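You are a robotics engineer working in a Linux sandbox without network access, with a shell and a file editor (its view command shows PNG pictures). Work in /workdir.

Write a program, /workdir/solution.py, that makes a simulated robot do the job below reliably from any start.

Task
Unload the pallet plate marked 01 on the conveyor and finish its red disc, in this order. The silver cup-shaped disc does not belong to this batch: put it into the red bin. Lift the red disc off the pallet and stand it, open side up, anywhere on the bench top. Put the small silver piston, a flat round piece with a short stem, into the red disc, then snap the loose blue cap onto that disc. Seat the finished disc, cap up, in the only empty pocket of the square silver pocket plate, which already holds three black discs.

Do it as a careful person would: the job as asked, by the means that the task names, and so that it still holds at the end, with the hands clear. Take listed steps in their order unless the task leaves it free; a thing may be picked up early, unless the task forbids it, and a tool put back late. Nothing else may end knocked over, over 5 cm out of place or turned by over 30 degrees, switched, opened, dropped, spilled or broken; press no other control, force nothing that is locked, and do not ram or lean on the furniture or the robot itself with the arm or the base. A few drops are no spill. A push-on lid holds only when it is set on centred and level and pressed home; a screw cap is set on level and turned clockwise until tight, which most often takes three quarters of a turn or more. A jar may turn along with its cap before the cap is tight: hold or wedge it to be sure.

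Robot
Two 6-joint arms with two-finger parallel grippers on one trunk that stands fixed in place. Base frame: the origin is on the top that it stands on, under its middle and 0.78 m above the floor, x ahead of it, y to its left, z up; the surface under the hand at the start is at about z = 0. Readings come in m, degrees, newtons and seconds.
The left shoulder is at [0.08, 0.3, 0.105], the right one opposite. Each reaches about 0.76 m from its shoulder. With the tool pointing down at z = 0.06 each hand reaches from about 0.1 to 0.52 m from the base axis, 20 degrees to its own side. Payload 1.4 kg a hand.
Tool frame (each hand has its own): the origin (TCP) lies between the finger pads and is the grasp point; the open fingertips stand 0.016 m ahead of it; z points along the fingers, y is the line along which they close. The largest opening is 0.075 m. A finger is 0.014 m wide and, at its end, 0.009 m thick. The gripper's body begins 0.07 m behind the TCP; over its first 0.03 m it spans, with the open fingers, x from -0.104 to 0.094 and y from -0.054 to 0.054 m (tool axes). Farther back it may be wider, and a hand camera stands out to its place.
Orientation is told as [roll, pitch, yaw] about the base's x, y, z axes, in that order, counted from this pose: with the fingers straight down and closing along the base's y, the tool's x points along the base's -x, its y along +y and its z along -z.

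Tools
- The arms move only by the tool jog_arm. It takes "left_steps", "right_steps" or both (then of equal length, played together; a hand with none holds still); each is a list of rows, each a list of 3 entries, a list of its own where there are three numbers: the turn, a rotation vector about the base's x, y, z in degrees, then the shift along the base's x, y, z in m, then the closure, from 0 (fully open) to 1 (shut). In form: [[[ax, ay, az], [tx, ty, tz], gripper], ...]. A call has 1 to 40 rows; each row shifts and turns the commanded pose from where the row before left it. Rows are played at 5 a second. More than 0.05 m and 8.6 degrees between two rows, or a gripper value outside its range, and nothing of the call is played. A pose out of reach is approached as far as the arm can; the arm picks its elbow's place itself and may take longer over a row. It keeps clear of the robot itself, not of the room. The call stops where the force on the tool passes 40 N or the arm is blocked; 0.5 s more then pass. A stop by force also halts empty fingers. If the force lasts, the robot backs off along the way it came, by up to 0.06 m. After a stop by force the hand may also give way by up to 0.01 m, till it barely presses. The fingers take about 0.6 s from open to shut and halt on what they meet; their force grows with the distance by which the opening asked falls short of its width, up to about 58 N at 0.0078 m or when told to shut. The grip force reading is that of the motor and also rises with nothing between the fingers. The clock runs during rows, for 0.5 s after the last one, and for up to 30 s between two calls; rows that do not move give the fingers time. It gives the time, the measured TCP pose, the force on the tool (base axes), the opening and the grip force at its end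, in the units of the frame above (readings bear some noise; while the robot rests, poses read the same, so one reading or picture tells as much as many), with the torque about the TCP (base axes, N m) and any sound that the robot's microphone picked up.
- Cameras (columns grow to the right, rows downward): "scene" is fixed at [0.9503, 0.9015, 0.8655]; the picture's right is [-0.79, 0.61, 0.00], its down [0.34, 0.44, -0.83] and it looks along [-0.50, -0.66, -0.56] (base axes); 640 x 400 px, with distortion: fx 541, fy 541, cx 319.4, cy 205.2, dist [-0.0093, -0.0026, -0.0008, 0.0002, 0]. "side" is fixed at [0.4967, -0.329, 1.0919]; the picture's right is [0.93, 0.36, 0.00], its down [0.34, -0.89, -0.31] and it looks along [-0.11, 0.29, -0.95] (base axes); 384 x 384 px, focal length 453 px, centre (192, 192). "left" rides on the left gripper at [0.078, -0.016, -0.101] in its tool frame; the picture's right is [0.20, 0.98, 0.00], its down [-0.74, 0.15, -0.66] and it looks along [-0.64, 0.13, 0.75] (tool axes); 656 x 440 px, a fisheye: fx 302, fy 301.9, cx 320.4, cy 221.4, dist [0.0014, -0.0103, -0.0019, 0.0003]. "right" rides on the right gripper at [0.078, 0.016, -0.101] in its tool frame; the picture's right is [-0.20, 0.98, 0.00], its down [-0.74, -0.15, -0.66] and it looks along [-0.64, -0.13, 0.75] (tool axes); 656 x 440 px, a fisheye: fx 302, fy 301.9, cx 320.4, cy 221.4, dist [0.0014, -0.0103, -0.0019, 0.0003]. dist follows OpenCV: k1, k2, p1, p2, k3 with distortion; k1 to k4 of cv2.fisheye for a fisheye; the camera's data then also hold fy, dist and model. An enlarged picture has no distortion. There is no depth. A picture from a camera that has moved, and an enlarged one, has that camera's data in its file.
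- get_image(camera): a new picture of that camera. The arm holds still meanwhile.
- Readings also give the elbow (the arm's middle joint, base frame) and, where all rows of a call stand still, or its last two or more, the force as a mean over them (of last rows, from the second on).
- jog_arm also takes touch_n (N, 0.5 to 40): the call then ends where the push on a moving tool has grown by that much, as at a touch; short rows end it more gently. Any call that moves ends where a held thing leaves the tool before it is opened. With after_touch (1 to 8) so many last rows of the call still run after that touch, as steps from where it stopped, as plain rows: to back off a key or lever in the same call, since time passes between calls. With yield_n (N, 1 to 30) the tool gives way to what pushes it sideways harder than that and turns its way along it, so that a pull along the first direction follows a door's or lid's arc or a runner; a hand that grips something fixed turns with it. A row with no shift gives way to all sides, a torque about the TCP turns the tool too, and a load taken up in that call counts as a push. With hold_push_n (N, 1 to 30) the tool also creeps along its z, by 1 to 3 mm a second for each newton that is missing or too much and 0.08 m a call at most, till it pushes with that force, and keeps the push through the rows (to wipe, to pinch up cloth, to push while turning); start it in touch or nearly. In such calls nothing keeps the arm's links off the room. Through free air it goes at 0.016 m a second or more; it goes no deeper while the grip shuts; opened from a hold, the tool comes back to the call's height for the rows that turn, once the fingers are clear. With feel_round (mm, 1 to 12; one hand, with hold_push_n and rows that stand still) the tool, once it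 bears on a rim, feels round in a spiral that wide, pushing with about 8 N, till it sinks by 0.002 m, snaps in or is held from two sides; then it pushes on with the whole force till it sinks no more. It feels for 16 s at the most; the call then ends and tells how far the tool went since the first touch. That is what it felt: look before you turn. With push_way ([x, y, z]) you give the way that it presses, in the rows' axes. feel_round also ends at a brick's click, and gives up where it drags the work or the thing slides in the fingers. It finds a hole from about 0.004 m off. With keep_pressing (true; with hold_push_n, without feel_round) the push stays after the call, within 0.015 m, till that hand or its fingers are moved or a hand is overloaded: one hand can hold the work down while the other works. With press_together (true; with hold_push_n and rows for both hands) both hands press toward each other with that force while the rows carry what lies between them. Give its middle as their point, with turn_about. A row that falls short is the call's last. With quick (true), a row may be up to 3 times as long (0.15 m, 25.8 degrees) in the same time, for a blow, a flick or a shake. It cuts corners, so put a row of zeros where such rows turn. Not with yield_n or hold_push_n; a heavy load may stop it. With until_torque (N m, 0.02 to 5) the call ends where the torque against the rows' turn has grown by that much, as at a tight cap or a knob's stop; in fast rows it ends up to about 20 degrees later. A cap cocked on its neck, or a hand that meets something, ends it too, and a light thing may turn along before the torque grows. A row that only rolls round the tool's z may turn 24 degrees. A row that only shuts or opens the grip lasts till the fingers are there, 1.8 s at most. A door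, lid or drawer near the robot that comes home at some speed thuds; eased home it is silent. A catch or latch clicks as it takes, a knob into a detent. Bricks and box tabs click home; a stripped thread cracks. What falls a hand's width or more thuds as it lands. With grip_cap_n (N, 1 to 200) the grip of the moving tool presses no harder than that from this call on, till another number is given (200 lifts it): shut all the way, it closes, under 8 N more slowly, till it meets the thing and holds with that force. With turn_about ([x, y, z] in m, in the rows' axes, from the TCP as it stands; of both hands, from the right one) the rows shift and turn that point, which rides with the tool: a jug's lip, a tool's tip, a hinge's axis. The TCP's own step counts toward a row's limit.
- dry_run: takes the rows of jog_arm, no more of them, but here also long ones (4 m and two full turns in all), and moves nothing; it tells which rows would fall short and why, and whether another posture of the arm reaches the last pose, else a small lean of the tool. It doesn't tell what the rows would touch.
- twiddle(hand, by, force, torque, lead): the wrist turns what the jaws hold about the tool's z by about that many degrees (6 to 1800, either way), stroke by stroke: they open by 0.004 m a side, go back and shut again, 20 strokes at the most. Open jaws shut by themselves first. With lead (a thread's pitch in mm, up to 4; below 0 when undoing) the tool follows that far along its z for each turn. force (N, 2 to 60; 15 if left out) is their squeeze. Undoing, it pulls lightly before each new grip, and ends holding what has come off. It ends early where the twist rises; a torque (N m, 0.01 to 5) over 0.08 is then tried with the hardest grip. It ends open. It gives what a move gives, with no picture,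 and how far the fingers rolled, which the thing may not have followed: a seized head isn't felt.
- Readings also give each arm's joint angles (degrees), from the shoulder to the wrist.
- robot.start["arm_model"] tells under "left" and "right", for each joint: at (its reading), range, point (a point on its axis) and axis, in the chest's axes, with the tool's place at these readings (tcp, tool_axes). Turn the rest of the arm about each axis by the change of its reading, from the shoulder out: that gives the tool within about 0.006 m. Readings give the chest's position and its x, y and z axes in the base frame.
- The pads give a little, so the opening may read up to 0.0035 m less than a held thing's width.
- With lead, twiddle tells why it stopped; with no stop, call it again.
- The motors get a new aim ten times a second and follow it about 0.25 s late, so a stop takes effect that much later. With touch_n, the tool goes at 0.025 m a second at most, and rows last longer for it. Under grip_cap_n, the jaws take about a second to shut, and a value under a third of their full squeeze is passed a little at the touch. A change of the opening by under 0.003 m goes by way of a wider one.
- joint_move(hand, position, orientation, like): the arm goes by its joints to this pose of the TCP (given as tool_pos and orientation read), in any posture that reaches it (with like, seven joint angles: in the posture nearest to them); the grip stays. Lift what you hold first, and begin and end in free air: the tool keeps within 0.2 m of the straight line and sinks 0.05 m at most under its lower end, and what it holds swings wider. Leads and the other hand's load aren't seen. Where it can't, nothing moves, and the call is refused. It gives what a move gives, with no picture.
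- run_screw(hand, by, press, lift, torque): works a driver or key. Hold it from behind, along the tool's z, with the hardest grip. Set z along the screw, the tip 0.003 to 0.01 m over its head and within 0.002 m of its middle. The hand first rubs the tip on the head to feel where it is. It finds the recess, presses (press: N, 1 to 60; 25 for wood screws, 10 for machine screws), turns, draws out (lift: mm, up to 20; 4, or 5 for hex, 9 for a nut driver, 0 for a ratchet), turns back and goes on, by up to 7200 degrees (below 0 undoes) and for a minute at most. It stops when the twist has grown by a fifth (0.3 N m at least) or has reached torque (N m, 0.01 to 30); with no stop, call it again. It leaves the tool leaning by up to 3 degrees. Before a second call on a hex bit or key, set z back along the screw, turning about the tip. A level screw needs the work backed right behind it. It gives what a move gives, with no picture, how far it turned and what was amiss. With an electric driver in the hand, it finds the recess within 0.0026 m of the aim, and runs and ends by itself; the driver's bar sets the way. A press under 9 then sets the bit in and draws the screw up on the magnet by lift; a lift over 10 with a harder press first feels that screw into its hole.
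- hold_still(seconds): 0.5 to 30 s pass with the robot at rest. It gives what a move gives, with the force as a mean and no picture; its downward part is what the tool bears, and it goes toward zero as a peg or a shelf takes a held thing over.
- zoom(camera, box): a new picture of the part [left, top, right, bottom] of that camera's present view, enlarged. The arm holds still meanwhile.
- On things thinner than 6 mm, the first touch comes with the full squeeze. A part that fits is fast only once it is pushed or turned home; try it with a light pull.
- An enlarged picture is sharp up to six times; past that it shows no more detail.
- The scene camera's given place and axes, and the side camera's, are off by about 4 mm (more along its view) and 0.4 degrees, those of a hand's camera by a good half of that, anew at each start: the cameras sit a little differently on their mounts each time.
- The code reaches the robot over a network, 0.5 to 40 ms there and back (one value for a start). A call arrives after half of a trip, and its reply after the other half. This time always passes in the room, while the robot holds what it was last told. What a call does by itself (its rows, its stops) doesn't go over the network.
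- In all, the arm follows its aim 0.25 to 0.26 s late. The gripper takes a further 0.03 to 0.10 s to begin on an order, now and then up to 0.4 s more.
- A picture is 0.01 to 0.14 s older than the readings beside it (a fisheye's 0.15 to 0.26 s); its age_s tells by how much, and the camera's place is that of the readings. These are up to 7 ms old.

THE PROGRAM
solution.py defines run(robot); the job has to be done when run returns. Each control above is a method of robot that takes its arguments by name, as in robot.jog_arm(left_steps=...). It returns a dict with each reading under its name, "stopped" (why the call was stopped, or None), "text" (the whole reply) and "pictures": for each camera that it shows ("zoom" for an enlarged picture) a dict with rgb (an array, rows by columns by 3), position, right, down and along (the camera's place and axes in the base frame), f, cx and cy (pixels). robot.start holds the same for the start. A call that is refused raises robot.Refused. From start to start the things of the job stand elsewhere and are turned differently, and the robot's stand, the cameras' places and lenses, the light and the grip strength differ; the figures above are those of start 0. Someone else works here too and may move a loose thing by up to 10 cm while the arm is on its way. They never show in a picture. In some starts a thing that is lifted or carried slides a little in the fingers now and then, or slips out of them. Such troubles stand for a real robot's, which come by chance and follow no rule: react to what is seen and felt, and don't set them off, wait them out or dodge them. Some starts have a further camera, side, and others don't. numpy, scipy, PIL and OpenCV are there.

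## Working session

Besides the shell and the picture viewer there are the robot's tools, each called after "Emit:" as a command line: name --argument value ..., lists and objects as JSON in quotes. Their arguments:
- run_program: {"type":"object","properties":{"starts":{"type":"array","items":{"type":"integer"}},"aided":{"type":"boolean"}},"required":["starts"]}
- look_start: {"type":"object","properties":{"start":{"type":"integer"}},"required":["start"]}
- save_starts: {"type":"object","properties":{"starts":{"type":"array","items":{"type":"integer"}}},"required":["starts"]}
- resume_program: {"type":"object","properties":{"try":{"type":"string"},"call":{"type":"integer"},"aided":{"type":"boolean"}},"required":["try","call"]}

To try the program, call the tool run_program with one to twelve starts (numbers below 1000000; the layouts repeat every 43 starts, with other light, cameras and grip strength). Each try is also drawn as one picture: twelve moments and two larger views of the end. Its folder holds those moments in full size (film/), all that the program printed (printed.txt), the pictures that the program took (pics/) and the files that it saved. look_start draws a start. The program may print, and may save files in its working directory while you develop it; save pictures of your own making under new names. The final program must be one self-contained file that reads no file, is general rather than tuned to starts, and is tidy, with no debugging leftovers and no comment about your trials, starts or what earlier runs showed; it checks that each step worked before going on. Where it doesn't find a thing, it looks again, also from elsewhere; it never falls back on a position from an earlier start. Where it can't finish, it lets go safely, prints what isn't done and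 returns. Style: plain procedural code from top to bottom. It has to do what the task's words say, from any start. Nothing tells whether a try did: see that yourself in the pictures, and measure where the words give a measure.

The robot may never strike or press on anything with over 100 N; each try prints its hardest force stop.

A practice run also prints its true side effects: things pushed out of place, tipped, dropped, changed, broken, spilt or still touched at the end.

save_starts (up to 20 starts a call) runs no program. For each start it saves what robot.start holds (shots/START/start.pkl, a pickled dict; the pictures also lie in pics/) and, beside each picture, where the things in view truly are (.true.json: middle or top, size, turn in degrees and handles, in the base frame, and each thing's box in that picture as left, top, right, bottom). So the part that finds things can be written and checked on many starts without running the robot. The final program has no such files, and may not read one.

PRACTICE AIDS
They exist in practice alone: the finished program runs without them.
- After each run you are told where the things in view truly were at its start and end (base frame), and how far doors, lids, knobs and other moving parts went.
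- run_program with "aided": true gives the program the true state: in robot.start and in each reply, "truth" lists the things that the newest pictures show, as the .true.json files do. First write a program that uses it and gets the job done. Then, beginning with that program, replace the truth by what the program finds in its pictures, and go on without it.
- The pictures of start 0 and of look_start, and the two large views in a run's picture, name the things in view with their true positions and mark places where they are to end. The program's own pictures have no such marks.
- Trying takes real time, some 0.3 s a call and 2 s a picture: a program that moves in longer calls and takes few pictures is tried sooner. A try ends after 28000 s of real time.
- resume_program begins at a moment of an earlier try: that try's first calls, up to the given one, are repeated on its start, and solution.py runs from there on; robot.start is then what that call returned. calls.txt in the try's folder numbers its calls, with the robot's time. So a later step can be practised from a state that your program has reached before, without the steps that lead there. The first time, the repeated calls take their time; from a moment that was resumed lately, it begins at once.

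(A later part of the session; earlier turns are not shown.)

```bash
cd /workdir && cat src/p6_hand.py src/p7_steps.py
```

```text
# ----------------------------------------------------------------- handling

def holding(job):
    """Whether the thing that was taken is still between the fingers."""
    if job.held and abs(opening(job, job.held.hand) - job.held.grip.width + 0.0012) > 0.0035:
        say('LOST', job.held.name, opening(job, job.held.hand))
        job.places.pop(job.held.name, None)
        job.held = None
    return job.held is not None


def held_pose(job):
    pos, axes = pose(job, job.held.hand)
    return pos + axes @ job.held.foot, axes @ job.held.axis


def reach_round(job, plan, name, grip):
    """Take the open fingers down round a thing, measuring it again on the way; returns its foot, or None."""
    hand, axes, foot = plan.hand, plan.axes[0], job.places[name]
    top = 0.04 if name in job.tipped else MM * SHAPES[name].height
    if foot[2] > HOVER:
        closer = measure(job, hand, name, foot, reach=6, depth=0.03)
        foot = foot if closer is None else closer
        return foot if settle(job, hand, tcp_over(foot, axes, grip.tips), axes, 0.002) else None
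    if plan.risk > SOME_RISK and name not in job.tipped:
        ease(job, hand, tcp_over(foot, axes, 0.07) - 0.008 * facing(axes), axes)
        measure(job, hand, name, foot)
        foot = job.places[name]
        settle(job, hand, tcp_over(foot, axes, 0.065), axes)
    if not ease(job, hand, tcp_over(foot, axes, top + 0.014), axes):
        return None
    foot = (measure_tipped if name in job.tipped else measure)(job, hand, name, foot)
    if foot is None or not settle(job, hand, tcp_over(foot, axes, top + 0.004), axes):
        return None
    if grip.feel is None:
        lower(job, hand, top + 0.004 - grip.tips, force=8, step=0.004, clear=0.012)
        return foot if (pose(job, hand)[0] - tcp_over(foot, axes, grip.tips))[2] < 0.007 else None
    if lower(job, hand, top + 0.011 - grip.feel, clear=top - grip.feel):
        foot = foot * FLAT + (pose(job, hand)[0] - tcp_over(STILL, axes, grip.feel))[2] * UP
        say('touch at', foot[2] * 1e3)
        if foot[2] > 0.007:
            return None
        settle(job, hand, tcp_over(foot, axes, grip.tips), axes, 0.0006)
    return foot


def shut_on(job, hand, name, foot, grip, tilt):
    """Shut the fingers on a thing that stands at foot; they open again if it is not between them."""
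    squeeze(job, hand, 0, grip_cap_n=grip.force)
    pos, axes = pose(job, hand)
    job.held = SimpleNamespace(name=name, hand=hand, grip=grip, tilt=tilt, foot=(foot - pos) @ axes * [1, 0, 1], axis=UP @ axes)
    say('gripped', name, opening(job, hand), job.held.foot)
    if abs(opening(job, hand) - grip.width + 0.0012) > 0.0035:
        job.held = None
        squeeze(job, hand, grip.opening)


def take(job, plan, name, grip):
    """Pick up a thing that was just measured, and hover with it; tells whether it is in the hand."""
    hand, axes = plan.hand, plan.axes[0]
    hover = hover_over(job.places[name], axes)
    set_opening(job, hand, grip.opening)
    travel(job, hand, hover, axes)
    foot = reach_round(job, plan, name, grip)
    if foot is None:
        say('BUMP', name)
        job.bumps.append((job.places[name], axes))
    else:
        shut_on(job, hand, name.replace(" on the pallet", ""), foot, grip, plan.tilt)
    raise_by(job, hand, 0.015 if hover[2] > PALLET_SEAT else 0.03)
    if job.held:
        del job.places[name]
    move(job, hand, hover, axes, step=0.015)
    return holding(job)


def measure_held(job, view, least=0.75):
    """Update how the thing sits in the fingers, between which it may have slid or swung, if the view shows it clearly."""
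    held, best = job.held, None
    for swing in (0, -9, 9, -18, 18):
        turn = rotation([0, np.radians(swing), 0])
        guess = view.tool_pos + view.tool_axes @ (GRIP_POINT + turn @ (held.foot - GRIP_POINT))
        sighting = locate(view, held.name, guess, view.tool_axes @ turn @ held.axis, reach=6, depth=0.03, give=3)
        if not best or sighting.fit > best.fit + 0.1:
            best = sighting
        if best.fit > 0.8:
            break
    show(view, 'held ' + held.name, best, guess, held.name)
    if best.fit > least:
        held.foot, held.axis = (best.foot - view.tool_pos) @ view.tool_axes, best.axis @ view.tool_axes


def carry_to(job, foot, axis=UP, tolerance=0.001):
    """Bring the held thing's foot to this place, with its axis as given."""
    axes = pose(job, job.held.hand)[1]
    now = axes @ job.held.axis
    axes = rotation(unit(np.cross(now, axis)) * np.arccos(min(1, now @ axis))) @ axes
    return settle(job, job.held.hand, foot - axes @ job.held.foot, axes, tolerance)


def tipped_axis(job):
    """The held thing's axis when it is tipped to go in, its near edge low."""
    angle = np.radians(job.held.grip.tipping)
    return np.cos(angle) * UP - np.sin(angle) * facing(pose(job, job.held.hand)[1])


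def line_up(job, seat, gap, tolerance, looks=3, axis=UP):
    """Centre the held thing with its foot gap over the foot of seat; tells whether seat is still there."""
    for _ in range(looks):
        if not carry_to(job, job.places[seat] + gap * UP, axis, tolerance) and holding(job):
            say('BUMP', seat)
            job.bumps.append((job.places[seat], pose(job, job.held.hand)[1]))
            return False
        if not holding(job):
            return False
        view = close_view(job, job.held.hand, job.places[seat] + (gap / 2 + 0.006) * UP, 0.032 + gap / 2)
        measure_held(job, view, 0.75 if gap > 0.035 else 0.85)
        if measure_in(job, view, seat, job.places[seat]) is None:
            return False
        foot, now = held_pose(job)
        say('line up', foot - job.places[seat], 'lean', lean(now))
        if apart(foot, job.places[seat]) < tolerance and np.linalg.norm(now - axis) < np.radians(2):
            break
    return True


def bring(job, seat):
    """Carry the held thing to its seat, which may have been moved meanwhile, and hover over it."""
    held = job.held
    for _ in range(4):
        plan = seat in job.places or search(job, [seat])
        plan = plan and choose(job, [held.hand], [(job.places[seat] + held.grip.over * UP, CLEARED[seat] + 0.015)],
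                               held.grip, [held.tilt + held.grip.tipping])
        if not plan or not holding(job):
            return False
        before = job.places[seat]
        if sight(job, held.hand, seat, tool_axes(bearing(facing(plan.axes[0])), held.tilt)) and apart(job.places[seat], before) < 0.025:
            return holding(job)
    return False


def press(job, hand, force, **options):
    """Push straight down with this force."""
    return play(job, {hand: [(STILL, STILL)] * 10}, hold_push_n=force, push_way=[0, 0, -1], **options)


def release(job, gap=0.006):
    """Open the fingers by gap a side and draw them straight up, clear of the thing."""
    hand, grip = job.held.hand, job.held.grip
    job.held = None
    squeeze(job, hand, grip.width + 2 * gap)
    raise_by(job, hand, 0.035)


def back_out(job, hand):
    """Go up from the bench to the height at which the hands travel."""
    pos, axes = pose(job, hand)
    if pos[2] < HOVER - 0.01:
        move(job, hand, hover_over(pos * FLAT, axes), axes, step=0.015)


def put_down(job, partners, level=True):
    """Set the held thing on a free place of the bench, handy for partners; tells whether it is seen standing there."""
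    hand, name = job.held.hand, job.held.name
    back_out(job, hand)
    for look in (True, False):
        spot, axes = work_spot(job, hand, job.held.tilt, partners)
        say('spot', spot)
        if spot is None:
            return False
        travel(job, hand, hover_over(spot, axes), axes)
        if not holding(job):
            return False
        if look:
            wide_view(job, hand)
    if level:
        measure_held(job, close_view(job, hand, held_pose(job)[0] + 0.01 * UP, 0.04))
    carry_to(job, spot + 0.012 * UP, tolerance=0.003)
    lower(job, hand, 0.026, clear=0.009)
    say('set down', held_pose(job)[0])
    release(job, 0.008)
    job.places[name] = spot
    standing = measure(job, hand, name, spot) is not None
    back_out(job, hand)
    return standing


def turn_over(job, name):
    """Give a tipped disc a turn that lets it drop onto its base or its side; tells whether there was a way to try."""
    plan = choose_turn(job, name)
    if plan and sight(job, plan.hand, name, plan.axes[0]) and name in job.tipped:
        plan = choose_turn(job, name)
        say('turn', plan and (plan.hand, plan.tilt, plan.end, bearing(facing(plan.axes[0])), plan.cost))
        if plan and take(job, plan, name, DISC_GRIP):
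            held = job.held
            middle = held.foot + 0.018 * held.axis
            held.tilt, held.axis = plan.end, UP @ tool_axes(0, plan.end)
            held.foot = middle - 0.024 * held.axis
            del job.tipped[name]
            put_down(job, ["pocket"], level=False)
    return plan is not None and not job.held


def fetch(job, name, grip, seat, tilts=ALL_TILTS):
    """Pick up a thing so that it can go on to seat, by way of a free place where that is safer; tells whether it is in the hand."""
    for last in (False, True):
        plan = find(job, name, grip, onward=[(job.places[seat] + grip.over * UP, CLEARED[seat] + 0.015)], tilts=tilts)
        if plan and (last or plan.risk < SOME_RISK and plan.cost < MOST_RISK):
            return take(job, plan, name, grip)
        plan = name in job.places and find(job, name, grip)
        if not plan or not take(job, plan, name, grip) or not put_down(job, [seat]):
            return False
    return False


# -------------------------------------------------------------------- steps

def discard_silver_disc(job):
    """put the silver disc into the red bin"""
    if not job.pallet and not find_pallet(job) or "bin" not in job.places and not search(job, ["bin"]):
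        return False
    hands = [hand for hand in HANDS if apart(job.places["bin"], arm_base(job, hand)) < 0.55] or HANDS
    name = "silver disc on the pallet" if "silver disc on the pallet" in job.places else "silver disc"
    plan = find(job, name, DISC_GRIP, hands)
    if not plan or not take(job, plan, name, DISC_GRIP):
        return False
    hand = plan.hand
    plan = find(job, "bin", DISC_GRIP, [hand], tilts=range(plan.tilt - 20, plan.tilt + 21, 5))
    if not plan or not holding(job):
        return False
    axes = plan.axes[0]
    for _ in range(3):
        middle = job.places["bin"]
        travel(job, hand, hover_over(middle, axes), axes)
        move(job, hand, tcp_over(middle, axes, 0.07), axes, step=0.015)
        if confirm(job, wide_view(job, hand), "bin", middle) and apart(job.places["bin"], middle) < 0.02:
            break
    else:
        return False
    if not holding(job):
        return False
    lower(job, hand, 0.046, force=6, step=0.004, clear=0.035)
    release(job, 0.004)
    back_out(job, hand)
    return True


def stand_red_disc(job):
    """stand the red disc on the bench"""
    name = "red disc on the pallet" if "red disc on the pallet" in job.places else "red disc"
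    plan = find(job, name, DISC_GRIP)
    if plan and name == "red disc":
        return True
    return plan and take(job, plan, name, DISC_GRIP) and put_down(job, ["piston", "cap", "pocket"])


def sunk(job):
    """How far the held part's foot is below the red disc's rim."""
    return job.places["red disc"][2] + 0.025 - held_pose(job)[0][2]


def hook_in(job, axis, rim, draw):
    """Dip the tipped thing's near edge into a round hole, and draw it back against the hole's near wall."""
    hand = job.held.hand
    ahead = facing(pose(job, hand)[1])
    carry_to(job, rim + 0.0045 * ahead + 0.008 * UP, axis)
    lower(job, hand, 0.013, clear=0.004)
    say('hooked', job.held and held_pose(job)[0] - rim)
    shift(job, hand, -draw * ahead - 0.001 * UP, step=0.001)
    return ahead


def tip_piston_in(job):
    """Hook the piston into the bore, and level it about its low edge."""
    hand, axis = job.held.hand, tipped_axis(job)
    ahead = hook_in(job, axis, job.places["red disc"] + 0.025 * UP, 0.01)
    if holding(job):
        side = np.cross(UP, ahead)
        edge = held_pose(job)[0] - 0.0145 * np.cross(side, axis) - pose(job, hand)[0]
        shift(job, hand, -0.002 * ahead - 0.001 * UP, np.radians(PISTON_GRIP.tipping) * side, step=0.0005,
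              turn_about=edge.tolist(), touch_n=6)
    if holding(job) and sunk(job) < 0.006:
        lower(job, hand, 0.007 - sunk(job), clear=0.002)


def leave_bore(job, hand):
    """Let the piston slide down. The fingers have little room at the bore, so they leave it shut if they can."""
    job.held = None
    squeeze(job, hand, 0.012)
    squeeze(job, hand, 0)
    say('opened', opening(job, hand))
    if opening(job, hand) > 0.004:
        squeeze(job, hand, 0.012)
    raise_by(job, hand, 0.028)
    back_out(job, hand)


def piston_inside(job):
    """Whether the last close view of the red disc shows its far wall red down to where a grey floor begins."""
    view, foot = job.close, job.places["red disc"]
    rim = max(redness(view, foot, [17.5], [25], range(0, 360, 20)), redness(view, foot, [20], [8, 12], range(140, 221, 20)))
    wall = redness(view, foot, [15], range(14, 18), range(-30, 31, 10))
    floor = redness(view, foot, [9, 10, 11], [11], [-80, -70, -60, -50, 50, 60, 70, 80])
    say('inside', rim, wall, floor)
    tru('piston', 'disc')
    return floor < 0.45 * rim < wall


def inspect_red_disc(job):
    return find(job, "red disc", PISTON_GRIP, tilts=SMALL_TILTS)


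def insert_piston(job):
    """put the piston into the red disc"""
    if "piston" not in job.places or "red disc" not in job.places:
        if not inspect_red_disc(job):
            return False
        if piston_inside(job):
            return True
    if not fetch(job, "piston", PISTON_GRIP, "red disc", MIDDLE_TILTS) or not bring(job, "red disc"):
        return False
    hand = job.held.hand
    for _ in range(5):
        if not line_up(job, "red disc", 0.055, 0.002, looks=1):
            return False
        tip_piston_in(job)
        if not holding(job):
            return False
        say("tip_piston_in", 'sunk', sunk(job) * 1e3)
        tru('piston', 'disc')
        if sunk(job) > 0.004:
            leave_bore(job, hand)
            return inspect_red_disc(job) and piston_inside(job)
        raise_by(job, hand, 0.006, step=0.002)
    return False


def set_cap_on(job):
    """Lay the loose cap on the red disc, centred and level, with a first light push."""
    if not fetch(job, "cap", CAP_GRIP, "red disc", SMALL_TILTS) or not bring(job, "red disc"):
        return False
    if not piston_inside(job):
        job.done.remove(insert_piston)
        return False
    if not line_up(job, "red disc", 0.04, 0.002, looks=1):
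        return False
    line_up(job, "red disc", 0.028, 0.0006)
    if not holding(job):
        return False
    hand = job.held.hand
    job.snapped = False
    lower(job, hand, 0.012, clear=0.002)
    press(job, hand, 8)
    say('cap sunk', sunk(job) * 1e3, job.snapped)
    tru('piston', 'cap')
    release(job)
    job.places["covered disc"] = job.places.pop("red disc")
    return True


def centre_cap(job, hand, axes):
    """Cap and disc are equally wide, so a light pinch of both from two sides brings the cap to the middle."""
    for twist in (-40, 40):
        turned = rotation(np.radians(twist) * UP) @ axes
        set_opening(job, hand, DISC_GRIP.opening)
        settle(job, hand, tcp_over(job.places["covered disc"], turned, 0.04), turned, 0.002)
        lower(job, hand, 0.025, force=8, step=0.004, clear=0.02)
        squeeze(job, hand, 0, grip_cap_n=10)
        squeeze(job, hand, DISC_GRIP.opening)
        raise_by(job, hand, 0.035)
        measure(job, hand, "covered disc", job.places["covered disc"])


def press_cap_home(job, hand, axes, force):
    """Push on the middle of the cap with shut fingers."""
    set_opening(job, hand, 0)
    settle(job, hand, tcp_over(job.places["covered disc"] + 0.004 * facing(axes), axes, 0.037), axes, 0.0015)
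    lower(job, hand, 0.014, clear=0.004)
    press(job, hand, force)
    say('pressed', job.snapped)
    tru('piston', 'cap')
    raise_by(job, hand, 0.003, step=0.001)
    raise_by(job, hand, 0.03)


def snap_cap(job):
    """snap the loose cap onto the red disc"""
    if "covered disc" not in job.places and "red disc" not in job.places and not search(job, ["covered disc"]):
        return False
    if "red disc" in job.places:
        if not set_cap_on(job):
            return False
        hand = job.busy
        axes = pose(job, hand)[1]
    else:
        plan = find(job, "covered disc", DISC_GRIP, tilts=SMALL_TILTS)
        if not plan:
            return False
        hand, axes = plan.hand, plan.axes[0]
    for force in (15, 20, 30):
        if job.snapped or measure(job, hand, "covered disc", job.places["covered disc"]) is None:
            break
        view, foot = job.close, job.places["covered disc"]
        if redness(view, foot, [17.5], [25], range(-90, 91, 20)) > 0.5 * redness(view, foot, [20], [8, 12], range(140, 221, 20)):
            job.places["red disc"] = job.places.pop("covered disc")
            return False
        if force > 15 or locate(view, "finished disc", foot, reach=3, depth=0.03).fit < 0.8:
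            say('centre cap')
            centre_cap(job, hand, axes)
        press_cap_home(job, hand, axes, force)
    done = job.snapped and measure(job, hand, "finished disc", job.places["covered disc"]) is not None
    tru('piston', 'disc', 'cap')
    back_out(job, hand)
    return done


def tip_disc_in(job, axis):
    """Hook the disc into the pocket, and slide it down the near wall."""
    hand = job.held.hand
    ahead = hook_in(job, axis, job.places["pocket"] + (PLATE_TOP - POCKET_FLOOR) * UP, 0.01)
    shift(job, hand, 0.0005 * ahead - 0.008 * UP, step=0.001, touch_n=9)
    shift(job, hand, -0.004 * ahead, step=0.001)
    say('in pocket', job.held and held_pose(job)[0] - job.places["pocket"])


def seat_disc(job):
    """seat the finished disc in the empty pocket"""
    if not find(job, "pocket", DISC_GRIP) or not fetch(job, "finished disc", FINISHED_GRIP, "pocket") or not bring(job, "pocket"):
        return False
    hand, axis = job.held.hand, tipped_axis(job)
    if not line_up(job, "pocket", 0.036, 0.003, axis=axis):
        return False
    tip_disc_in(job, axis)
    if not holding(job):
        return False
    (pos, axes), floor = pose(job, hand), job.places["pocket"]
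    release(job, 0.004)
    seated = measure(job, hand, "seated disc", floor, reach=8) is not None
    back_out(job, hand)
    seated = seated or measure(job, hand, "seated disc", floor, reach=8) is not None
    tru('piston', 'disc', 'cap')
    if not seated and job.failures.count(seat_disc) < TRIES - 1:
        set_opening(job, hand, FINISHED_GRIP.opening)
        if settle(job, hand, pos + 0.035 * UP, axes, 0.002) and settle(job, hand, pos + 0.003 * UP, axes, 0.002):
            shut_on(job, hand, "finished disc", floor + 0.005 * UP, FINISHED_GRIP, tilt_of(axes))
        raise_by(job, hand, 0.035)
    return seated
```

```bash
cd /workdir && cat src/p9_job.py src/dbg.py dev/sum.py dev/sub.py; cat src/s1.py
```

```text
def new_job(robot):
    start = robot.start
    job = SimpleNamespace(
        robot=robot, readings=dict(start), arms=start["arm_model"], chest=np.array(start["chest position"]),
        offset={}, doubt={}, closure={}, mount={}, lens={}, views=[], places={}, tipped={}, held=None, pallet=None,
        done=[], failures=[], bumps=[], close=None, busy=None, snapped=False)
    for hand in HANDS:
        job.offset[hand], job.doubt[hand], job.closure[hand] = np.zeros(7), np.diag(OFFSET_SPREAD ** 2), 0.0
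        pos, axes = read_pose(start, hand)
        eye, facing = camera_pose(start["pictures"][hand])
        job.mount[hand] = (eye - pos) @ axes, axes.T @ facing
        job.lens[hand] = make_view(job, hand, start["pictures"][hand])
    return job


def free_hands(job):
    """Set down what is still held, and lift both hands clear."""
    if holding(job):
        put_down(job, ["red disc"])
    if holding(job):
        lower(job, job.held.hand, held_pose(job)[0][2] + 0.01, step=0.004)
        release(job)
    for hand in HANDS:
        back_out(job, hand)


def run(robot):
    job = new_job(robot)
    search(job, ["red disc on the pallet", "bin", "pocket", "cap", "piston"], least=2)
    steps = [discard_silver_disc, stand_red_disc, insert_piston, snap_cap, seat_disc]
    while len(job.done) < len(steps):
        step = next(step for step in steps if step not in job.done)
        say('=====', step.__name__)
        if step(job):
            job.done.append(step)
            continue
        free_hands(job)
        job.failures.append(step)
        if job.failures.count(step) == TRIES:
            break
    for hand in HANDS:
        park(job, hand)
    for step in steps:
        if step not in job.done:
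            print("Not done:", step.__doc__)


# ---- dev only
import pickle as _pk, time as _time
class _Log:
    def __init__(s,robot): s.r=robot; s.L=[('start',{},_strip(robot.start))]; s.Refused=robot.Refused; s.start=robot.start; s.truth={}; s.note(robot.start)
    def note(s,r):
        for t in r.get('truth') or []:
            s.truth.setdefault(t['name'],[]).append((len(s.L)-1,t))
    def __getattr__(s,n):
        def f(**k):
            t0=_time.time(); r=getattr(s.r,n)(**k); s.L.append((n,k,dict(_strip(r),real=_time.time()-t0))); s.note(r)
            ex=[l for l in (r.get('text') or '').split('\n') if l and not l.startswith(('left_','right_','chest','time_s','left joints','right joints'))] if n not in('zoom','get_image') else []
            if ex and "every row is in reach" not in ex[0]: say('      #',' | '.join(ex)[:260])
            return r
        return f
def _strip(r):
    r=dict(r)
    if r.get('pictures'): r['pictures']={c:{k:v for k,v in p.items() if k!='rgb'} for c,p in r['pictures'].items()}
    return r
_RB=[None]; _EX=[]
def say(*a):
    a=[np.round(x*1e3,1).tolist() if isinstance(x,np.ndarray) else round(float(x),3) if isinstance(x,(float,np.floating)) else x for x in a]
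    print(len(_RB[0].L)-1 if _RB[0] else 0,*a,file=open('out.txt','a'))
def keep(tag,**k): _EX.append((len(_RB[0].L)-1,tag,k))
_run=run
def run(robot):
    rb=_RB[0]=_Log(robot); t=_time.time(); c=_time.process_time()
    try: _run(rb)
    finally:
        say('real',_time.time()-t,'cpu',_time.process_time()-c); _pk.dump((rb.L,_EX),open('log.pkl','wb'))
def _near(name,foot):
    key={'finished':'disc','tipped':'disc','covered':'disc','seated':'disc','red':'disc','silver':'disc','pocket':'silver plate second pocket'}.get(name.split()[0],name); best=None
    L=_RB[0].truth.get(key,[]); L=[t for c,t in L if c==L[-1][0]]
    for t in L:
        p=np.array(t.get('centre',t.get('top')))*1.0
        if 'foot_top_z' in t: p[2]=t['foot_top_z'][0]
        if best is None or np.linalg.norm(p-foot)<np.linalg.norm(best[0]-foot): best=(p,t.get('tilt'))
    return best
def show(view,tag,s,guess,name=None):
    name=name or tag; b=_near(name,s.foot); name=tag if tag in SHAPES else name
    say('   fit',view.hand[0],tag,s.fit,s.foot,'ax',np.degrees(s.axis[:2]).round(1).tolist(),'d',s.foot-guess,*(['err',np.round((s.foot-b[0])*1e3).astype(int).tolist(),b[1]] if b else []))
    keep('fit',name=name,label=tag,fit=s.fit,px=outline(view,SHAPES[name].edges,s.foot,s.axis)[0],guess=(guess-view.eye)@view.axes,foot=(s.foot-view.eye)@view.axes,axis=s.axis@view.axes,up=UP@view.axes,usable=np.packbits(view.usable))
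def tru(*names):
    r=_RB[0].L[-1][2].get('truth') or []
    say('   TRUE',[(t['name'],t['centre'],t['tilt']) for t in r if t['name'] in names and t['centre'][2]<.1 and not(t['name']=='disc' and t['size'][2]<.024)])
import sys,glob,re
for run in sorted(glob.glob('/workdir/runs/'+sys.argv[1]+'*')):
    try: T=open(run+'/out.txt').read().split('\n')
    except Exception: print(run,'no log'); continue
    ev=[]
    for l in T:
        n=l.split(' ')[0]
        if '=====' in l: ev.append(n+':'+l.split()[-1].split('_')[0].upper())
        elif 'LOST' in l: ev.append(n+':LOST-'+l.split()[2])
        elif 'BUMP' in l: ev.append(n+':BUMP-'+l.split()[2])
        elif 'thud' in l: ev.append(n+':thud')
        elif 'gripped' in l and float(l.split('[')[0].split()[-1])<.003: ev.append(n+':missed')
        elif 'piston_in sunk' in l: ev.append(l.split()[1][:3]+'%.0f'%float(l.split()[-1]))
        elif 'cap sunk' in l: ev.append('cap%.1f'%float(l.split()[-2])+l.split()[-1][0])
        elif ' pressed ' in l: ev.append('press'+l.split()[-1][0])
        elif 'centre cap' in l: ev.append('centre')
        elif 'in pocket' in l: ev.append('pk'+l.split('pocket ')[1].replace(' ',''))
        elif ' turn ' in l and '#' not in l: ev.append(n+':turn')
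        elif 'set down' in l: ev.append('down')
        elif 'BLOCKED' in l: ev.append('blk')
        elif '#' in l and 'stopped' in l and 'changed by as much' not in l and 'left the tool' not in l: ev.append(n+':STOP('+l.split('): ')[-1][:30]+')')
        elif '#' in l and 'out of reach' in l: ev.append(n+':reach')
        elif ' plan ' in l and '#' not in l:
            c=float(l.split(']')[-1].split()[0])
            if c>.8: ev.append(n+':risk%.1f'%c)
        elif ' real ' in l: ev.append('| %s calls %.0fs'%(n,float(l.split()[2])))
    print(run.split('/')[-1],' '.join(ev))
def sub(f,a,b):
    f='/workdir/src/'+[n for n in __import__('os').listdir('/workdir/src') if n.startswith(f)][0]
    s=open(f).read(); assert s.count(a)==1,(f,a,s.count(a)); open(f,'w').write(s.replace(a,b))
def func(f,name,new):
    import re
    f='/workdir/src/'+[n for n in __import__('os').listdir('/workdir/src') if n.startswith(f)][0]
    s=open(f).read(); m=re.search(r'^def '+name+r'\(.*?(?=\n\n\n|\Z)',s,re.S|re.M); assert m,name
    open(f,'w').write((s[:m.start()]+new.strip('\n')+s[m.end():]).replace('\n\n\n\n\n\n','\n\n\n').rstrip('\n')+'\n')
def run(robot):
    job=new_job(robot)
    rows={}
    for h in HANDS:
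        set_opening(job,h,0)
        p,R=pose(job,h); yaw=bearing(p-arm_base(job,h))
        rows[h]=swing_rows(job,h,*station(job,h,yaw),.03)
    play(job,rows)
    for l,r in ((-25,-15),(-60,-55),(15,25),(45,60)):
        play(job,{'left':swing_rows(job,'left',*station(job,'left',l),.03),'right':swing_rows(job,'right',*station(job,'right',r),.03)})
        for h in HANDS:
            if (h,l)!=('left',45): robot.get_image(camera=h)
```

Emit:
run_program --starts '[3,31,39,20]' --aided true

```text
start 3: the program ran to its end; ended at 251 s after 167 calls; force stops 0; side effects: none; picture: runs/028_start3/film.png
truly, at the start (base frame, m): disc middle [0.564, -0.165, 0.161], turned 0.0 degrees; rejects bin middle [0.567, -0.34, 0.025], turned 0.0 degrees; disc middle [0.564, -0.039, 0.161], turned 0.0 degrees; work bench top [0.225, 0.25, 0.0], turned 0.0 degrees; piston middle [0.414, 0.201, 0.008], turned 81.0 degrees; silver plate second pocket top [0.544, -0.027, 0.008], turned 0.0 degrees; conveyor start button middle [0.432, 0.288, 0.06], slid to -0.0 (shut 0.0, open 0.004); belt speed dial middle [0.441, 0.335, 0.064], turned to 0.0 degrees (shut -45.0, open 45.0); conveyor stop button middle [0.432, 0.249, 0.06], slid to -0.0 (shut 0.0, open 0.004); emergency stop middle [0.49, 0.249, 0.081], slid to 0.0 (shut 0.0, open 0.008); destination switch middle [0.443, 0.403, 0.064], turned to -45.0 degrees (shut -45.0, open 45.0); cap middle [0.447, -0.22, 0.004], turned 0.0 degrees; main switch middle [0.496, 0.403, 0.064], turned to 90.0 degrees (shut 0.0, open 90.0); disc tray middle [0.265, 0.4, 0.008], turned 0.0 degrees; pallet gate middle [0.471, 0.5, 0.135], slid to 0.0 (shut 0.0, open 0.024); disc middle [0.544, -0.093, 0.019],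 turned 0.0 degrees
truly, at the end (base frame, m): disc middle [0.545, -0.34, 0.016], turned -22.0 degrees; rejects bin middle [0.567, -0.34, 0.025], turned 0.0 degrees; disc middle [0.288, -0.001, 0.013], turned 27.0 degrees; work bench top [0.225, 0.25, 0.0], turned 0.0 degrees; piston middle [0.414, 0.201, 0.008], turned 81.0 degrees; silver plate second pocket top [0.544, -0.027, 0.008], turned 0.0 degrees; disc tray middle [0.265, 0.4, 0.008], turned 0.0 degrees; destination switch middle [0.443, 0.403, 0.064], turned to -45.0 degrees (shut -45.0, open 45.0); pallet gate middle [0.471, 0.5, 0.135], slid to 0.0 (shut 0.0, open 0.024); measure button middle [0.336, 0.61, 0.027], slid to -0.0 (shut 0.0, open 0.004); belt speed dial middle [0.441, 0.335, 0.064], turned to 0.0 degrees (shut -45.0, open 45.0); conveyor start button middle [0.432, 0.288, 0.06], slid to -0.0 (shut 0.0, open 0.004); main switch middle [0.496, 0.403, 0.064], turned to 90.0 degrees (shut 0.0, open 90.0); conveyor stop button middle [0.432, 0.249, 0.06], slid to -0.0 (shut 0.0, open 0.004); emergency stop middle [0.49, 0.249, 0.081], slid to 0.0 (shut 0.0, open 0.008); cap middle [0.447, -0.22, 0.004], turned 0.0 degrees
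truly, parts that move: conveyor start button slides from 0 (shut) to 4 (open) mm: -0 at the start, -0 to -0 on the way, -0 at the end; belt speed dial turns from -45 (shut) to 45 (open) degrees: 0 at the start, 0 to 0 on the way, 0 at the end; conveyor stop button slides from 0 (shut) to 4 (open) mm: -0 at the start, -0 to -0 on the way, -0 at the end; emergency stop slides from 0 (shut) to 8 (open) mm: 0 at the start, 0 to 0 on the way, 0 at the end; destination switch turns from -45 (shut) to 45 (open) degrees: -45 at the start, -45 to -45 on the way, -45 at the end; main switch turns from 0 (shut) to 90 (open) degrees: 90 at the start, 90 to 90 on the way, 90 at the end; pallet gate slides from 0 (shut) to 24 (open) mm: 0 at the start, 0 to 0 on the way, 0 at the end; measure button slides from 0 (shut) to 4 (open) mm: -0 at the start, -0 to -0 on the way, -0 at the end
Not done: put the piston into the red disc
Not done: snap the loose cap onto the red disc
Not done: seat the finished disc in the empty pocket

start 31: the program ran to its end; ended at 269 s after 194 calls; force stops 0; side effects: none; picture: runs/028_start31/film.png
truly, at the start (base frame, m): disc middle [0.564, -0.065, 0.161], turned 0.0 degrees; rejects bin middle [0.359, -0.246, 0.025], turned 118.0 degrees; disc middle [0.564, 0.061, 0.161], turned 0.0 degrees; work bench top [0.225, 0.35, 0.0], turned 0.0 degrees; piston middle [0.392, 0.299, 0.008], turned -96.0 degrees; silver plate second pocket top [0.347, 0.205, 0.008], turned 0.0 degrees; conveyor stop button middle [0.432, 0.349, 0.06], slid to -0.0 (shut 0.0, open 0.004); emergency stop middle [0.49, 0.349, 0.081], slid to 0.0 (shut 0.0, open 0.008); conveyor start button middle [0.432, 0.388, 0.06], slid to -0.0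 (shut 0.0, open 0.004); cap middle [0.413, 0.205, 0.031], turned 0.0 degrees; disc middle [0.413, 0.205, 0.019], turned 0.0 degrees; belt speed dial middle [0.441, 0.435, 0.064], turned to 0.0 degrees (shut -45.0, open 45.0); pocket plate middle [0.38, 0.172, 0.008], turned 0.0 degrees; disc middle [0.413, 0.139, 0.019], turned 0.0 degrees; disc middle [0.347, 0.139, 0.019], turned 0.0 degrees; destination switch middle [0.443, 0.503, 0.064], turned to -45.0 degrees (shut -45.0, open 45.0)
truly, at the end (base frame, m): disc middle [0.353, -0.247, 0.016], turned -7.0 degrees; rejects bin middle [0.359, -0.246, 0.025], turned 118.0 degrees; disc middle [0.181, -0.076, 0.013], turned 55.0 degrees; work bench top [0.225, 0.35, 0.0], turned 0.0 degrees; piston middle [0.392, 0.299, 0.008], turned -96.0 degrees; silver plate second pocket top [0.347, 0.205, 0.008], turned 0.0 degrees; disc tray middle [0.265, 0.5, 0.008], turned 0.0 degrees; belt speed dial middle [0.441, 0.435, 0.064], turned to 0.0 degrees (shut -45.0, open 45.0); conveyor start button middle [0.432, 0.388, 0.06], slid to -0.0 (shut 0.0, open 0.004); destination switch middle [0.443, 0.503, 0.064], turned to -45.0 degrees (shut -45.0, open 45.0); conveyor stop button middle [0.432, 0.349, 0.06], slid to -0.0 (shut 0.0, open 0.004); pallet gate middle [0.471, 0.6, 0.135], slid to 0.0 (shut 0.0, open 0.024); emergency stop middle [0.49, 0.349, 0.081], slid to 0.0 (shut 0.0, open 0.008); main switch middle [0.496, 0.503, 0.064], turned to 90.0 degrees (shut 0.0, open 90.0); cap middle [0.413, 0.205, 0.031], turned 0.0 degrees; disc middle [0.413, 0.205, 0.019], turned 0.0 degrees
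truly, parts that move: conveyor stop button slides from 0 (shut) to 4 (open) mm: -0 at the start, -0 to -0 on the way, -0 at the end; emergency stop slides from 0 (shut) to 8 (open) mm: 0 at the start, 0 to 0 on the way, 0 at the end; conveyor start button slides from 0 (shut) to 4 (open) mm: -0 at the start, -0 to -0 on the way, -0 at the end; belt speed dial turns from -45 (shut) to 45 (open) degrees: 0 at the start, 0 to 0 on the way, 0 at the end; destination switch turns from -45 (shut) to 45 (open) degrees: -45 at the start, -45 to -45 on the way, -45 at the end; pallet gate slides from 0 (shut) to 24 (open) mm: 0 at the start, 0 to 0 on the way, 0 at the end; main switch turns from 0 (shut) to 90 (open) degrees: 90 at the start, 90 to 90 on the way, 90 at the end; measure button slides from 0 (shut) to 4 (open) mm: -0 at the start, -0 to -0 on the way, -0 at the end
Not done: put the piston into the red disc
Not done: snap the loose cap onto the red disc
Not done: seat the finished disc in the empty pocket

start 39: the program ran to its end; ended at 406 s after 352 calls; force stops 0; side effects: disc pallet on the floor; picture: runs/028_start39/film.png
truly, at the start (base frame, m): disc middle [0.564, -0.015, 0.161], turned 0.0 degrees; rejects bin middle [0.39, -0.117, 0.025], turned 22.0 degrees; disc middle [0.564, 0.111, 0.161], turned 0.0 degrees; work bench top [0.225, 0.4, 0.0], turned 0.0 degrees; piston middle [0.131, 0.204, 0.008], turned -79.0 degrees; silver plate second pocket top [0.31, 0.123, 0.008], turned 0.0 degrees; conveyor stop button middle [0.432, 0.399, 0.06], slid to -0.0 (shut 0.0, open 0.004); emergency stop middle [0.49, 0.399, 0.081], slid to 0.0 (shut 0.0, open 0.008); conveyor start button middle [0.432, 0.438, 0.06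], slid to -0.0 (shut 0.0, open 0.004); cap middle [0.376, 0.123, 0.031], turned 0.0 degrees; belt speed dial middle [0.441, 0.485, 0.064], turned to 0.0 degrees (shut -45.0, open 45.0); disc middle [0.376, 0.123, 0.019], turned 0.0 degrees; parts scale middle [0.588, -0.35, 0.009], turned 0.0 degrees; pocket plate middle [0.343, 0.09, 0.008], turned 0.0 degrees; destination switch middle [0.443, 0.553, 0.064], turned to -45.0 degrees (shut -45.0, open 45.0); disc middle [0.376, 0.057, 0.019], turned 0.0 degrees
truly, at the end (base frame, m): disc middle [0.385, -0.132, 0.016], turned 25.0 degrees; rejects bin middle [0.39, -0.117, 0.025], turned 22.0 degrees; disc middle [-0.336, -1.611, -0.767], turned 111.0 degrees; work bench top [0.225, 0.4, 0.0], turned 0.0 degrees; piston middle [0.18, 0.028, 0.008], turned -151.0 degrees; silver plate second pocket top [0.31, 0.123, 0.008], turned 0.0 degrees; disc tray middle [0.265, 0.55, 0.008], turned 0.0 degrees; conveyor start button middle [0.432, 0.438, 0.06], slid to -0.0 (shut 0.0, open 0.004); conveyor stop button middle [0.432, 0.399, 0.06], slid to -0.0 (shut 0.0, open 0.004); belt speed dial middle [0.441, 0.485, 0.064], turned to 0.0 degrees (shut -45.0, open 45.0); destination switch middle [0.443, 0.553, 0.064], turned to -45.0 degrees (shut -45.0, open 45.0); emergency stop middle [0.49, 0.399, 0.081], slid to 0.0 (shut 0.0, open 0.008); main switch middle [0.496, 0.553, 0.064], turned to 90.0 degrees (shut 0.0, open 90.0); pallet gate middle [0.471, 0.65, 0.135], slid to 0.0 (shut 0.0, open 0.024); measure button middle [0.336, 0.76, 0.027], slid to -0.0 (shut 0.0, open 0.004); cap middle [0.376, 0.123, 0.031], turned 0.0 degrees
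truly, parts that move: conveyor stop button slides from 0 (shut) to 4 (open) mm: -0 at the start, -0 to -0 on the way, -0 at the end; emergency stop slides from 0 (shut) to 8 (open) mm: 0 at the start, 0 to 0 on the way, 0 at the end; conveyor start button slides from 0 (shut) to 4 (open) mm: -0 at the start, -0 to -0 on the way, -0 at the end; belt speed dial turns from -45 (shut) to 45 (open) degrees: 0 at the start, 0 to 0 on the way, 0 at the end; destination switch turns from -45 (shut) to 45 (open) degrees: -45 at the start, -45 to -45 on the way, -45 at the end; parts scale tare button slides from 0 (shut) to 2 (open) mm: -0 at the start, -0 to -0 on the way, -0 at the end; main switch turns from 0 (shut) to 90 (open) degrees: 90 at the start, 90 to 90 on the way, 90 at the end; pallet gate slides from 0 (shut) to 24 (open) mm: 0 at the start, 0 to 0 on the way, 0 at the end
Not done: put the piston into the red disc
Not done: snap the loose cap onto the red disc
Not done: seat the finished disc in the empty pocket

start 20: the program ran to its end; ended at 300 s after 217 calls; force stops 0; side effects: none; picture: runs/028_start20/film.png
truly, at the start (base frame, m): disc middle [0.564, -0.065, 0.161], turned 0.0 degrees; rejects bin middle [0.28, -0.295, 0.025], turned -26.0 degrees; disc middle [0.564, 0.061, 0.161], turned 0.0 degrees; work bench top [0.225, 0.35, 0.0], turned 0.0 degrees; piston middle [0.116, 0.122, 0.008], turned 100.0 degrees; silver plate second pocket top [0.213, 0.073, 0.008], turned 0.0 degrees; conveyor stop button middle [0.432, 0.349, 0.06], slid to -0.0 (shut 0.0, open 0.004); emergency stop middle [0.49, 0.349, 0.081], slid to 0.0 (shut 0.0, open 0.008); conveyor start button middle [0.432, 0.388, 0.06], slid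 to -0.0 (shut 0.0, open 0.004); belt speed dial middle [0.441, 0.435, 0.064], turned to 0.0 degrees (shut -45.0, open 45.0); destination switch middle [0.443, 0.503, 0.064], turned to -45.0 degrees (shut -45.0, open 45.0); main switch middle [0.496, 0.503, 0.064], turned to 90.0 degrees (shut 0.0, open 90.0); parts scale middle [0.588, -0.4, 0.009], turned 0.0 degrees; cap middle [0.279, 0.073, 0.031], turned 0.0 degrees; disc tray middle [0.265, 0.5, 0.008], turned 0.0 degrees; disc middle [0.279, 0.073, 0.019], turned 0.0 degrees
truly, at the end (base frame, m): disc middle [0.262, -0.296, 0.016], turned -35.0 degrees; rejects bin middle [0.278, -0.298, 0.025], turned -26.0 degrees; disc middle [0.117, 0.303, 0.02], turned -59.0 degrees; work bench top [0.225, 0.35, 0.0], turned 0.0 degrees; piston middle [0.215, 0.481, 0.023], turned -97.0 degrees; silver plate second pocket top [0.213, 0.073, 0.008], turned 0.0 degrees; disc tray middle [0.265, 0.5, 0.008], turned 0.0 degrees; belt speed dial middle [0.441, 0.435, 0.064], turned to 0.0 degrees (shut -45.0, open 45.0); conveyor start button middle [0.432, 0.388, 0.06], slid to -0.0 (shut 0.0, open 0.004); destination switch middle [0.443, 0.503, 0.064], turned to -45.0 degrees (shut -45.0, open 45.0); conveyor stop button middle [0.432, 0.349, 0.06], slid to -0.0 (shut 0.0, open 0.004); pallet gate middle [0.471, 0.6, 0.135], slid to 0.0 (shut 0.0, open 0.024); emergency stop middle [0.49, 0.349, 0.081], slid to 0.0 (shut 0.0, open 0.008); main switch middle [0.496, 0.503, 0.064], turned to 90.0 degrees (shut 0.0, open 90.0); measure button middle [0.336, 0.71, 0.027], slid to -0.0 (shut 0.0, open 0.004); cap middle [0.116, -0.12, 0.004], turned 0.0 degrees
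truly, parts that move: conveyor stop button slides from 0 (shut) to 4 (open) mm: -0 at the start, -0 to -0 on the way, -0 at the end; emergency stop slides from 0 (shut) to 8 (open) mm: 0 at the start, 0 to 0 on the way, 0 at the end; conveyor start button slides from 0 (shut) to 4 (open) mm: -0 at the start, -0 to -0 on the way, -0 at the end; belt speed dial turns from -45 (shut) to 45 (open) degrees: 0 at the start, 0 to 0 on the way, 0 at the end; destination switch turns from -45 (shut) to 45 (open) degrees: -45 at the start, -45 to -45 on the way, -45 at the end; main switch turns from 0 (shut) to 90 (open) degrees: 90 at the start, 90 to 90 on the way, 90 at the end; pallet gate slides from 0 (shut) to 24 (open) mm: 0 at the start, 0 to 0 on the way, 0 at the end; measure button slides from 0 (shut) to 4 (open) mm: -0 at the start, -0 to -0 on the way, -0 at the end
Not done: put the piston into the red disc
Not done: snap the loose cap onto the red disc
Not done: seat the finished disc in the empty pocket
```

```bash
cd /workdir; python dev/sum.py 028; for s in 3; do echo == $s; awk '/insert_piston/{f=1} f' runs/028_start$s/out.txt | cut -c1-230 | head -70; done
```

```text
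028_start20 18:DISCARD 50:STAND down 71:INSERT 85:BUMP-piston 87:INSERT blk tip5 134:INSERT 182:reach 185:reach 196:reach 203:thud 204:LOST-piston 204:INSERT | 217 calls 474s
028_start3 15:DISCARD 41:risk1.0 51:STAND down 72:INSERT 80:risk1.5 88:BUMP-piston 90:INSERT 98:risk1.9 114:BUMP-piston 116:INSERT 124:risk2.2 125:risk0.9 129:risk1.3 134:BUMP-piston 136:INSERT 138:risk1.5 143:risk2.1 145:risk1.2 149:risk1.5 164:BUMP-piston | 167 calls 340s
028_start31 10:DISCARD down 54:DISCARD 79:STAND down 100:INSERT 108:risk1.1 113:risk0.8 125:BUMP-piston 127:INSERT 134:risk1.1 139:risk1.0 146:BUMP-piston 148:INSERT 155:risk1.5 160:risk1.1 167:BUMP-piston 169:INSERT 176:risk1.2 181:risk1.0 182:reach 183:reach 184:reach 186:reach 187:reach 188:reach 190:reach 191:reach 191:BUMP-piston 192:reach 193:reach | 194 calls 391s
028_start39 19:DISCARD 43:risk0.9 50:STAND down 74:INSERT blk blk blk blk blk blk blk 91:risk1.1 92:reach 93:reach blk blk blk blk blk blk blk blk blk blk blk blk blk blk blk blk blk blk blk blk blk blk blk blk blk blk blk blk blk 159:risk2.4 blk 164:risk2.4 176:reach 177:reach 179:reach 180:reach down 187:reach tip6 228:INSERT 275:reach 278:reach 284:thud 287:reach 296:thud 296:LOST-piston 296:INSERT 306:reach 309:reach 318:reach 323:INSERT 333:reach 336:reach 345:reach | 352 calls 710s
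== 3
72 ===== insert_piston
75 plan left 35 [75, 0] 0.6 0.406 
77 confirm left piston [418.6, 199.0, 0.0] [(0.73, [415.0, 209.0, 0.0])]
78    fit l piston 0.932 [413.5, 204.1, 2.4] ax [1.7, 0.7] d [-1.4, -4.6, 2.4] err [0, 3, 2] 0
78      -> [416.3, 203.2, 0.1] offset [0.0, 0.2, 0.0, -0.1, -1.4, 0.3, 0.0]
80 plan left 35 [75, 0] 1.5 1.306 
82 plan right 40 [15] 0.355 0.205 
84 confirm right piston [416.3, 203.2, 0.1] [(0.67, [407.0, 208.0, 0.0])]
85    fit r piston 0.932 [404.5, 203.4, 1.7] ax [0.4, 0.1] d [-2.1, -4.8, 1.7] err [-10, 2, 2] 0
85      -> [405.0, 203.5, 0.2] offset [0.0, 0.2, 0.0, 1.1, 1.8, 0.6, -2.1]
86 plan right 45 [0] 0.542 0.362 
88       # stopped in row 8 (right hand): the force on the tool changed by as much as was asked; the commanded pose now lies on the row's line, as far along as the tool got
88 BUMP piston
90 ===== insert_piston
93 plan left 30 [15, 0] 0.554 0.389 
95 confirm left piston [405.0, 203.5, 0.2] [(0.66, [425.0, 204.0, 0.0])]
96    fit l piston 0.852 [421.1, 203.3, 1.3] ax [1.2, -1.3] d [-4.0, -0.4, 1.3] err [7, 2, 1] 0
96      -> [419.9, 203.7, 0.3] offset [0.0, 0.1, 0.0, 0.0, -1.4, 0.3, 0.1]
98 plan left 30 [90, 0] 1.892 1.728 
100 plan right 40 [30] 0.454 0.304 
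103 confirm right piston [419.9, 203.7, 0.3] [(0.56, [411.0, 219.0, 0.0])]
104    fit r piston 0.932 [408.0, 206.4, 4.0] ax [0.1, -0.2] d [-3.2, -12.8, 4.0] err [-6, 5, 4] 0
104      -> [408.5, 205.3, 0.7] offset [0.0, 0.5, 0.0, 1.0, 1.8, 0.9, -1.9]
105 plan right 40 [30] 0.69 0.54 
108    fit r piston 0.898 [404.5, 202.0, -4.7] ax [0.6, 0.6] d [-4.0, -3.3, -5.4] err [-9, 1, -5] 0
108      -> [405.6, 202.7, -0.5] offset [0.0, 0.2, 0.0, 0.9, 1.8, 1.1, -1.8]
112       # stopped in row 3 (right hand): the force on the tool changed by as much as was asked; the commanded pose now lies on the row's line, as far along as the tool got
113       # stopped in row 3 (right hand): the force on the tool changed by as much as was asked; the commanded pose now lies on the row's line, as far along as the tool got
114       # stopped in row 10 (right hand): the force on the tool changed by as much as was asked; the commanded pose now lies on the row's line, as far along as the tool got
114 touch at 24.734
114 BUMP piston
116 ===== insert_piston
119 plan left 30 [15, 0] 0.56 0.396 
121 confirm left piston [405.6, 202.7, -0.5] [(0.72, [422.0, 203.0, 0.0])]
122    fit l piston 0.818 [420.0, 203.9, 0.4] ax [1.2, -1.1] d [-2.3, 1.0, 0.4] err [6, 3, 0] 0
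122      -> [420.0, 203.9, 0.1] offset [0.0, 0.1, 0.0, 0.1, -1.4, 0.3, 0.2]
124 plan left 35 [45, 0] 2.238 2.043 
125 plan left 35 [30] 0.882 0.762 
127 confirm left piston [420.0, 203.9, 0.1] [(0.75, [420.0, 203.0, 0.0])]
128    fit l piston 0.795 [418.2, 202.5, -0.5] ax [1.8, -0.8] d [-1.8, -0.2, -0.5] err [4, 2, 0] 0
128      -> [419.0, 202.4, -0.1] offset [0.0, 0.1, 0.0, 0.1, -1.5, 0.4, 0.3]
129 plan left 45 [30] 1.305 1.125 
132    fit l piston 0.841 [418.9, 204.4, 0.3] ax [1.4, -0.5] d [-0.1, 1.9, 0.4] err [5, 3, 0] 0
132      -> [418.8, 204.3, 0.1] offset [0.0, 0.1, 0.0, 0.1, -1.6, 0.4, 0.4]
134       # stopped in row 3 (left hand): the force on the tool changed by as much as was asked; the commanded pose now lies on the row's line, as far along as the tool got
134 BUMP piston
136 ===== insert_piston
138 plan left 30 [45, 0] 1.528 1.363 
140 confirm left piston [418.8, 204.3, 0.1] [(0.73, [420.0, 204.0, 0.0])]
141    fit l piston 0.875 [418.5, 204.1, -0.8] ax [1.5, -0.4] d [-1.7, -0.2, -0.8] err [5, 3, -1] 0
141      -> [418.7, 204.1, -0.2] offset [0.0, -0.0, 0.0, 0.2, -1.6, 0.4, 0.4]
143 plan left 35 [45, 0] 2.133 1.939 
145 plan right 50 [45] 1.171 0.961 
147 confirm right piston [418.7, 204.1, -0.2] [(0.54, [412.0, 216.0, 0.0])]
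148    fit r piston 0.909 [407.3, 203.2, 2.7] ax [-0.3, -0.1] d [-4.7, -12.9, 2.7] err [-7, 2, 3] 0
148      -> [407.9, 201.6, 0.5] offset [0.0, 0.2, 0.0, 1.0, 1.9, 1.5, -1.6]
149 plan right 50 [45] 1.501 1.291 
152    fit r piston 0.955 [407.8, 202.3, 0.8] ax [-0.1, 0.4] d [-0.1, 0.7, 0.3] err [-6, 1, 1] 0
152      -> [407.6, 202.2, 0.1] offset [0.0, 0.3, 0.0, 1.0, 1.9, 1.5, -1.6]
160    fit r piston 0.841 [406.8, 201.6, 0.8] ax [-0.2, -0.1] d [-0.8, -0.7, 0.7] err [-7, 1, 1] 0
160      -> [406.6, 201.4, 0.1] offset [0.0, 0.3, 0.0, 1.0, 1.9, 1.5, -1.6]
162       # stopped in row 4 (right hand): the force on the tool changed by as much as was asked; the commanded pose now lies on the row's line, as far along as the tool got
163       # stopped in row 3 (right hand): the force on the tool changed by as much as was asked; the commanded pose now lies on the row's line, as far along as the tool got
164       # stopped in row 10 (right hand): the force on the tool changed by as much as was asked; the commanded pose now lies on the row's line, as far along as the tool got
164 touch at 14.623
164 BUMP piston
167 real 340.358 cpu 42.514
```

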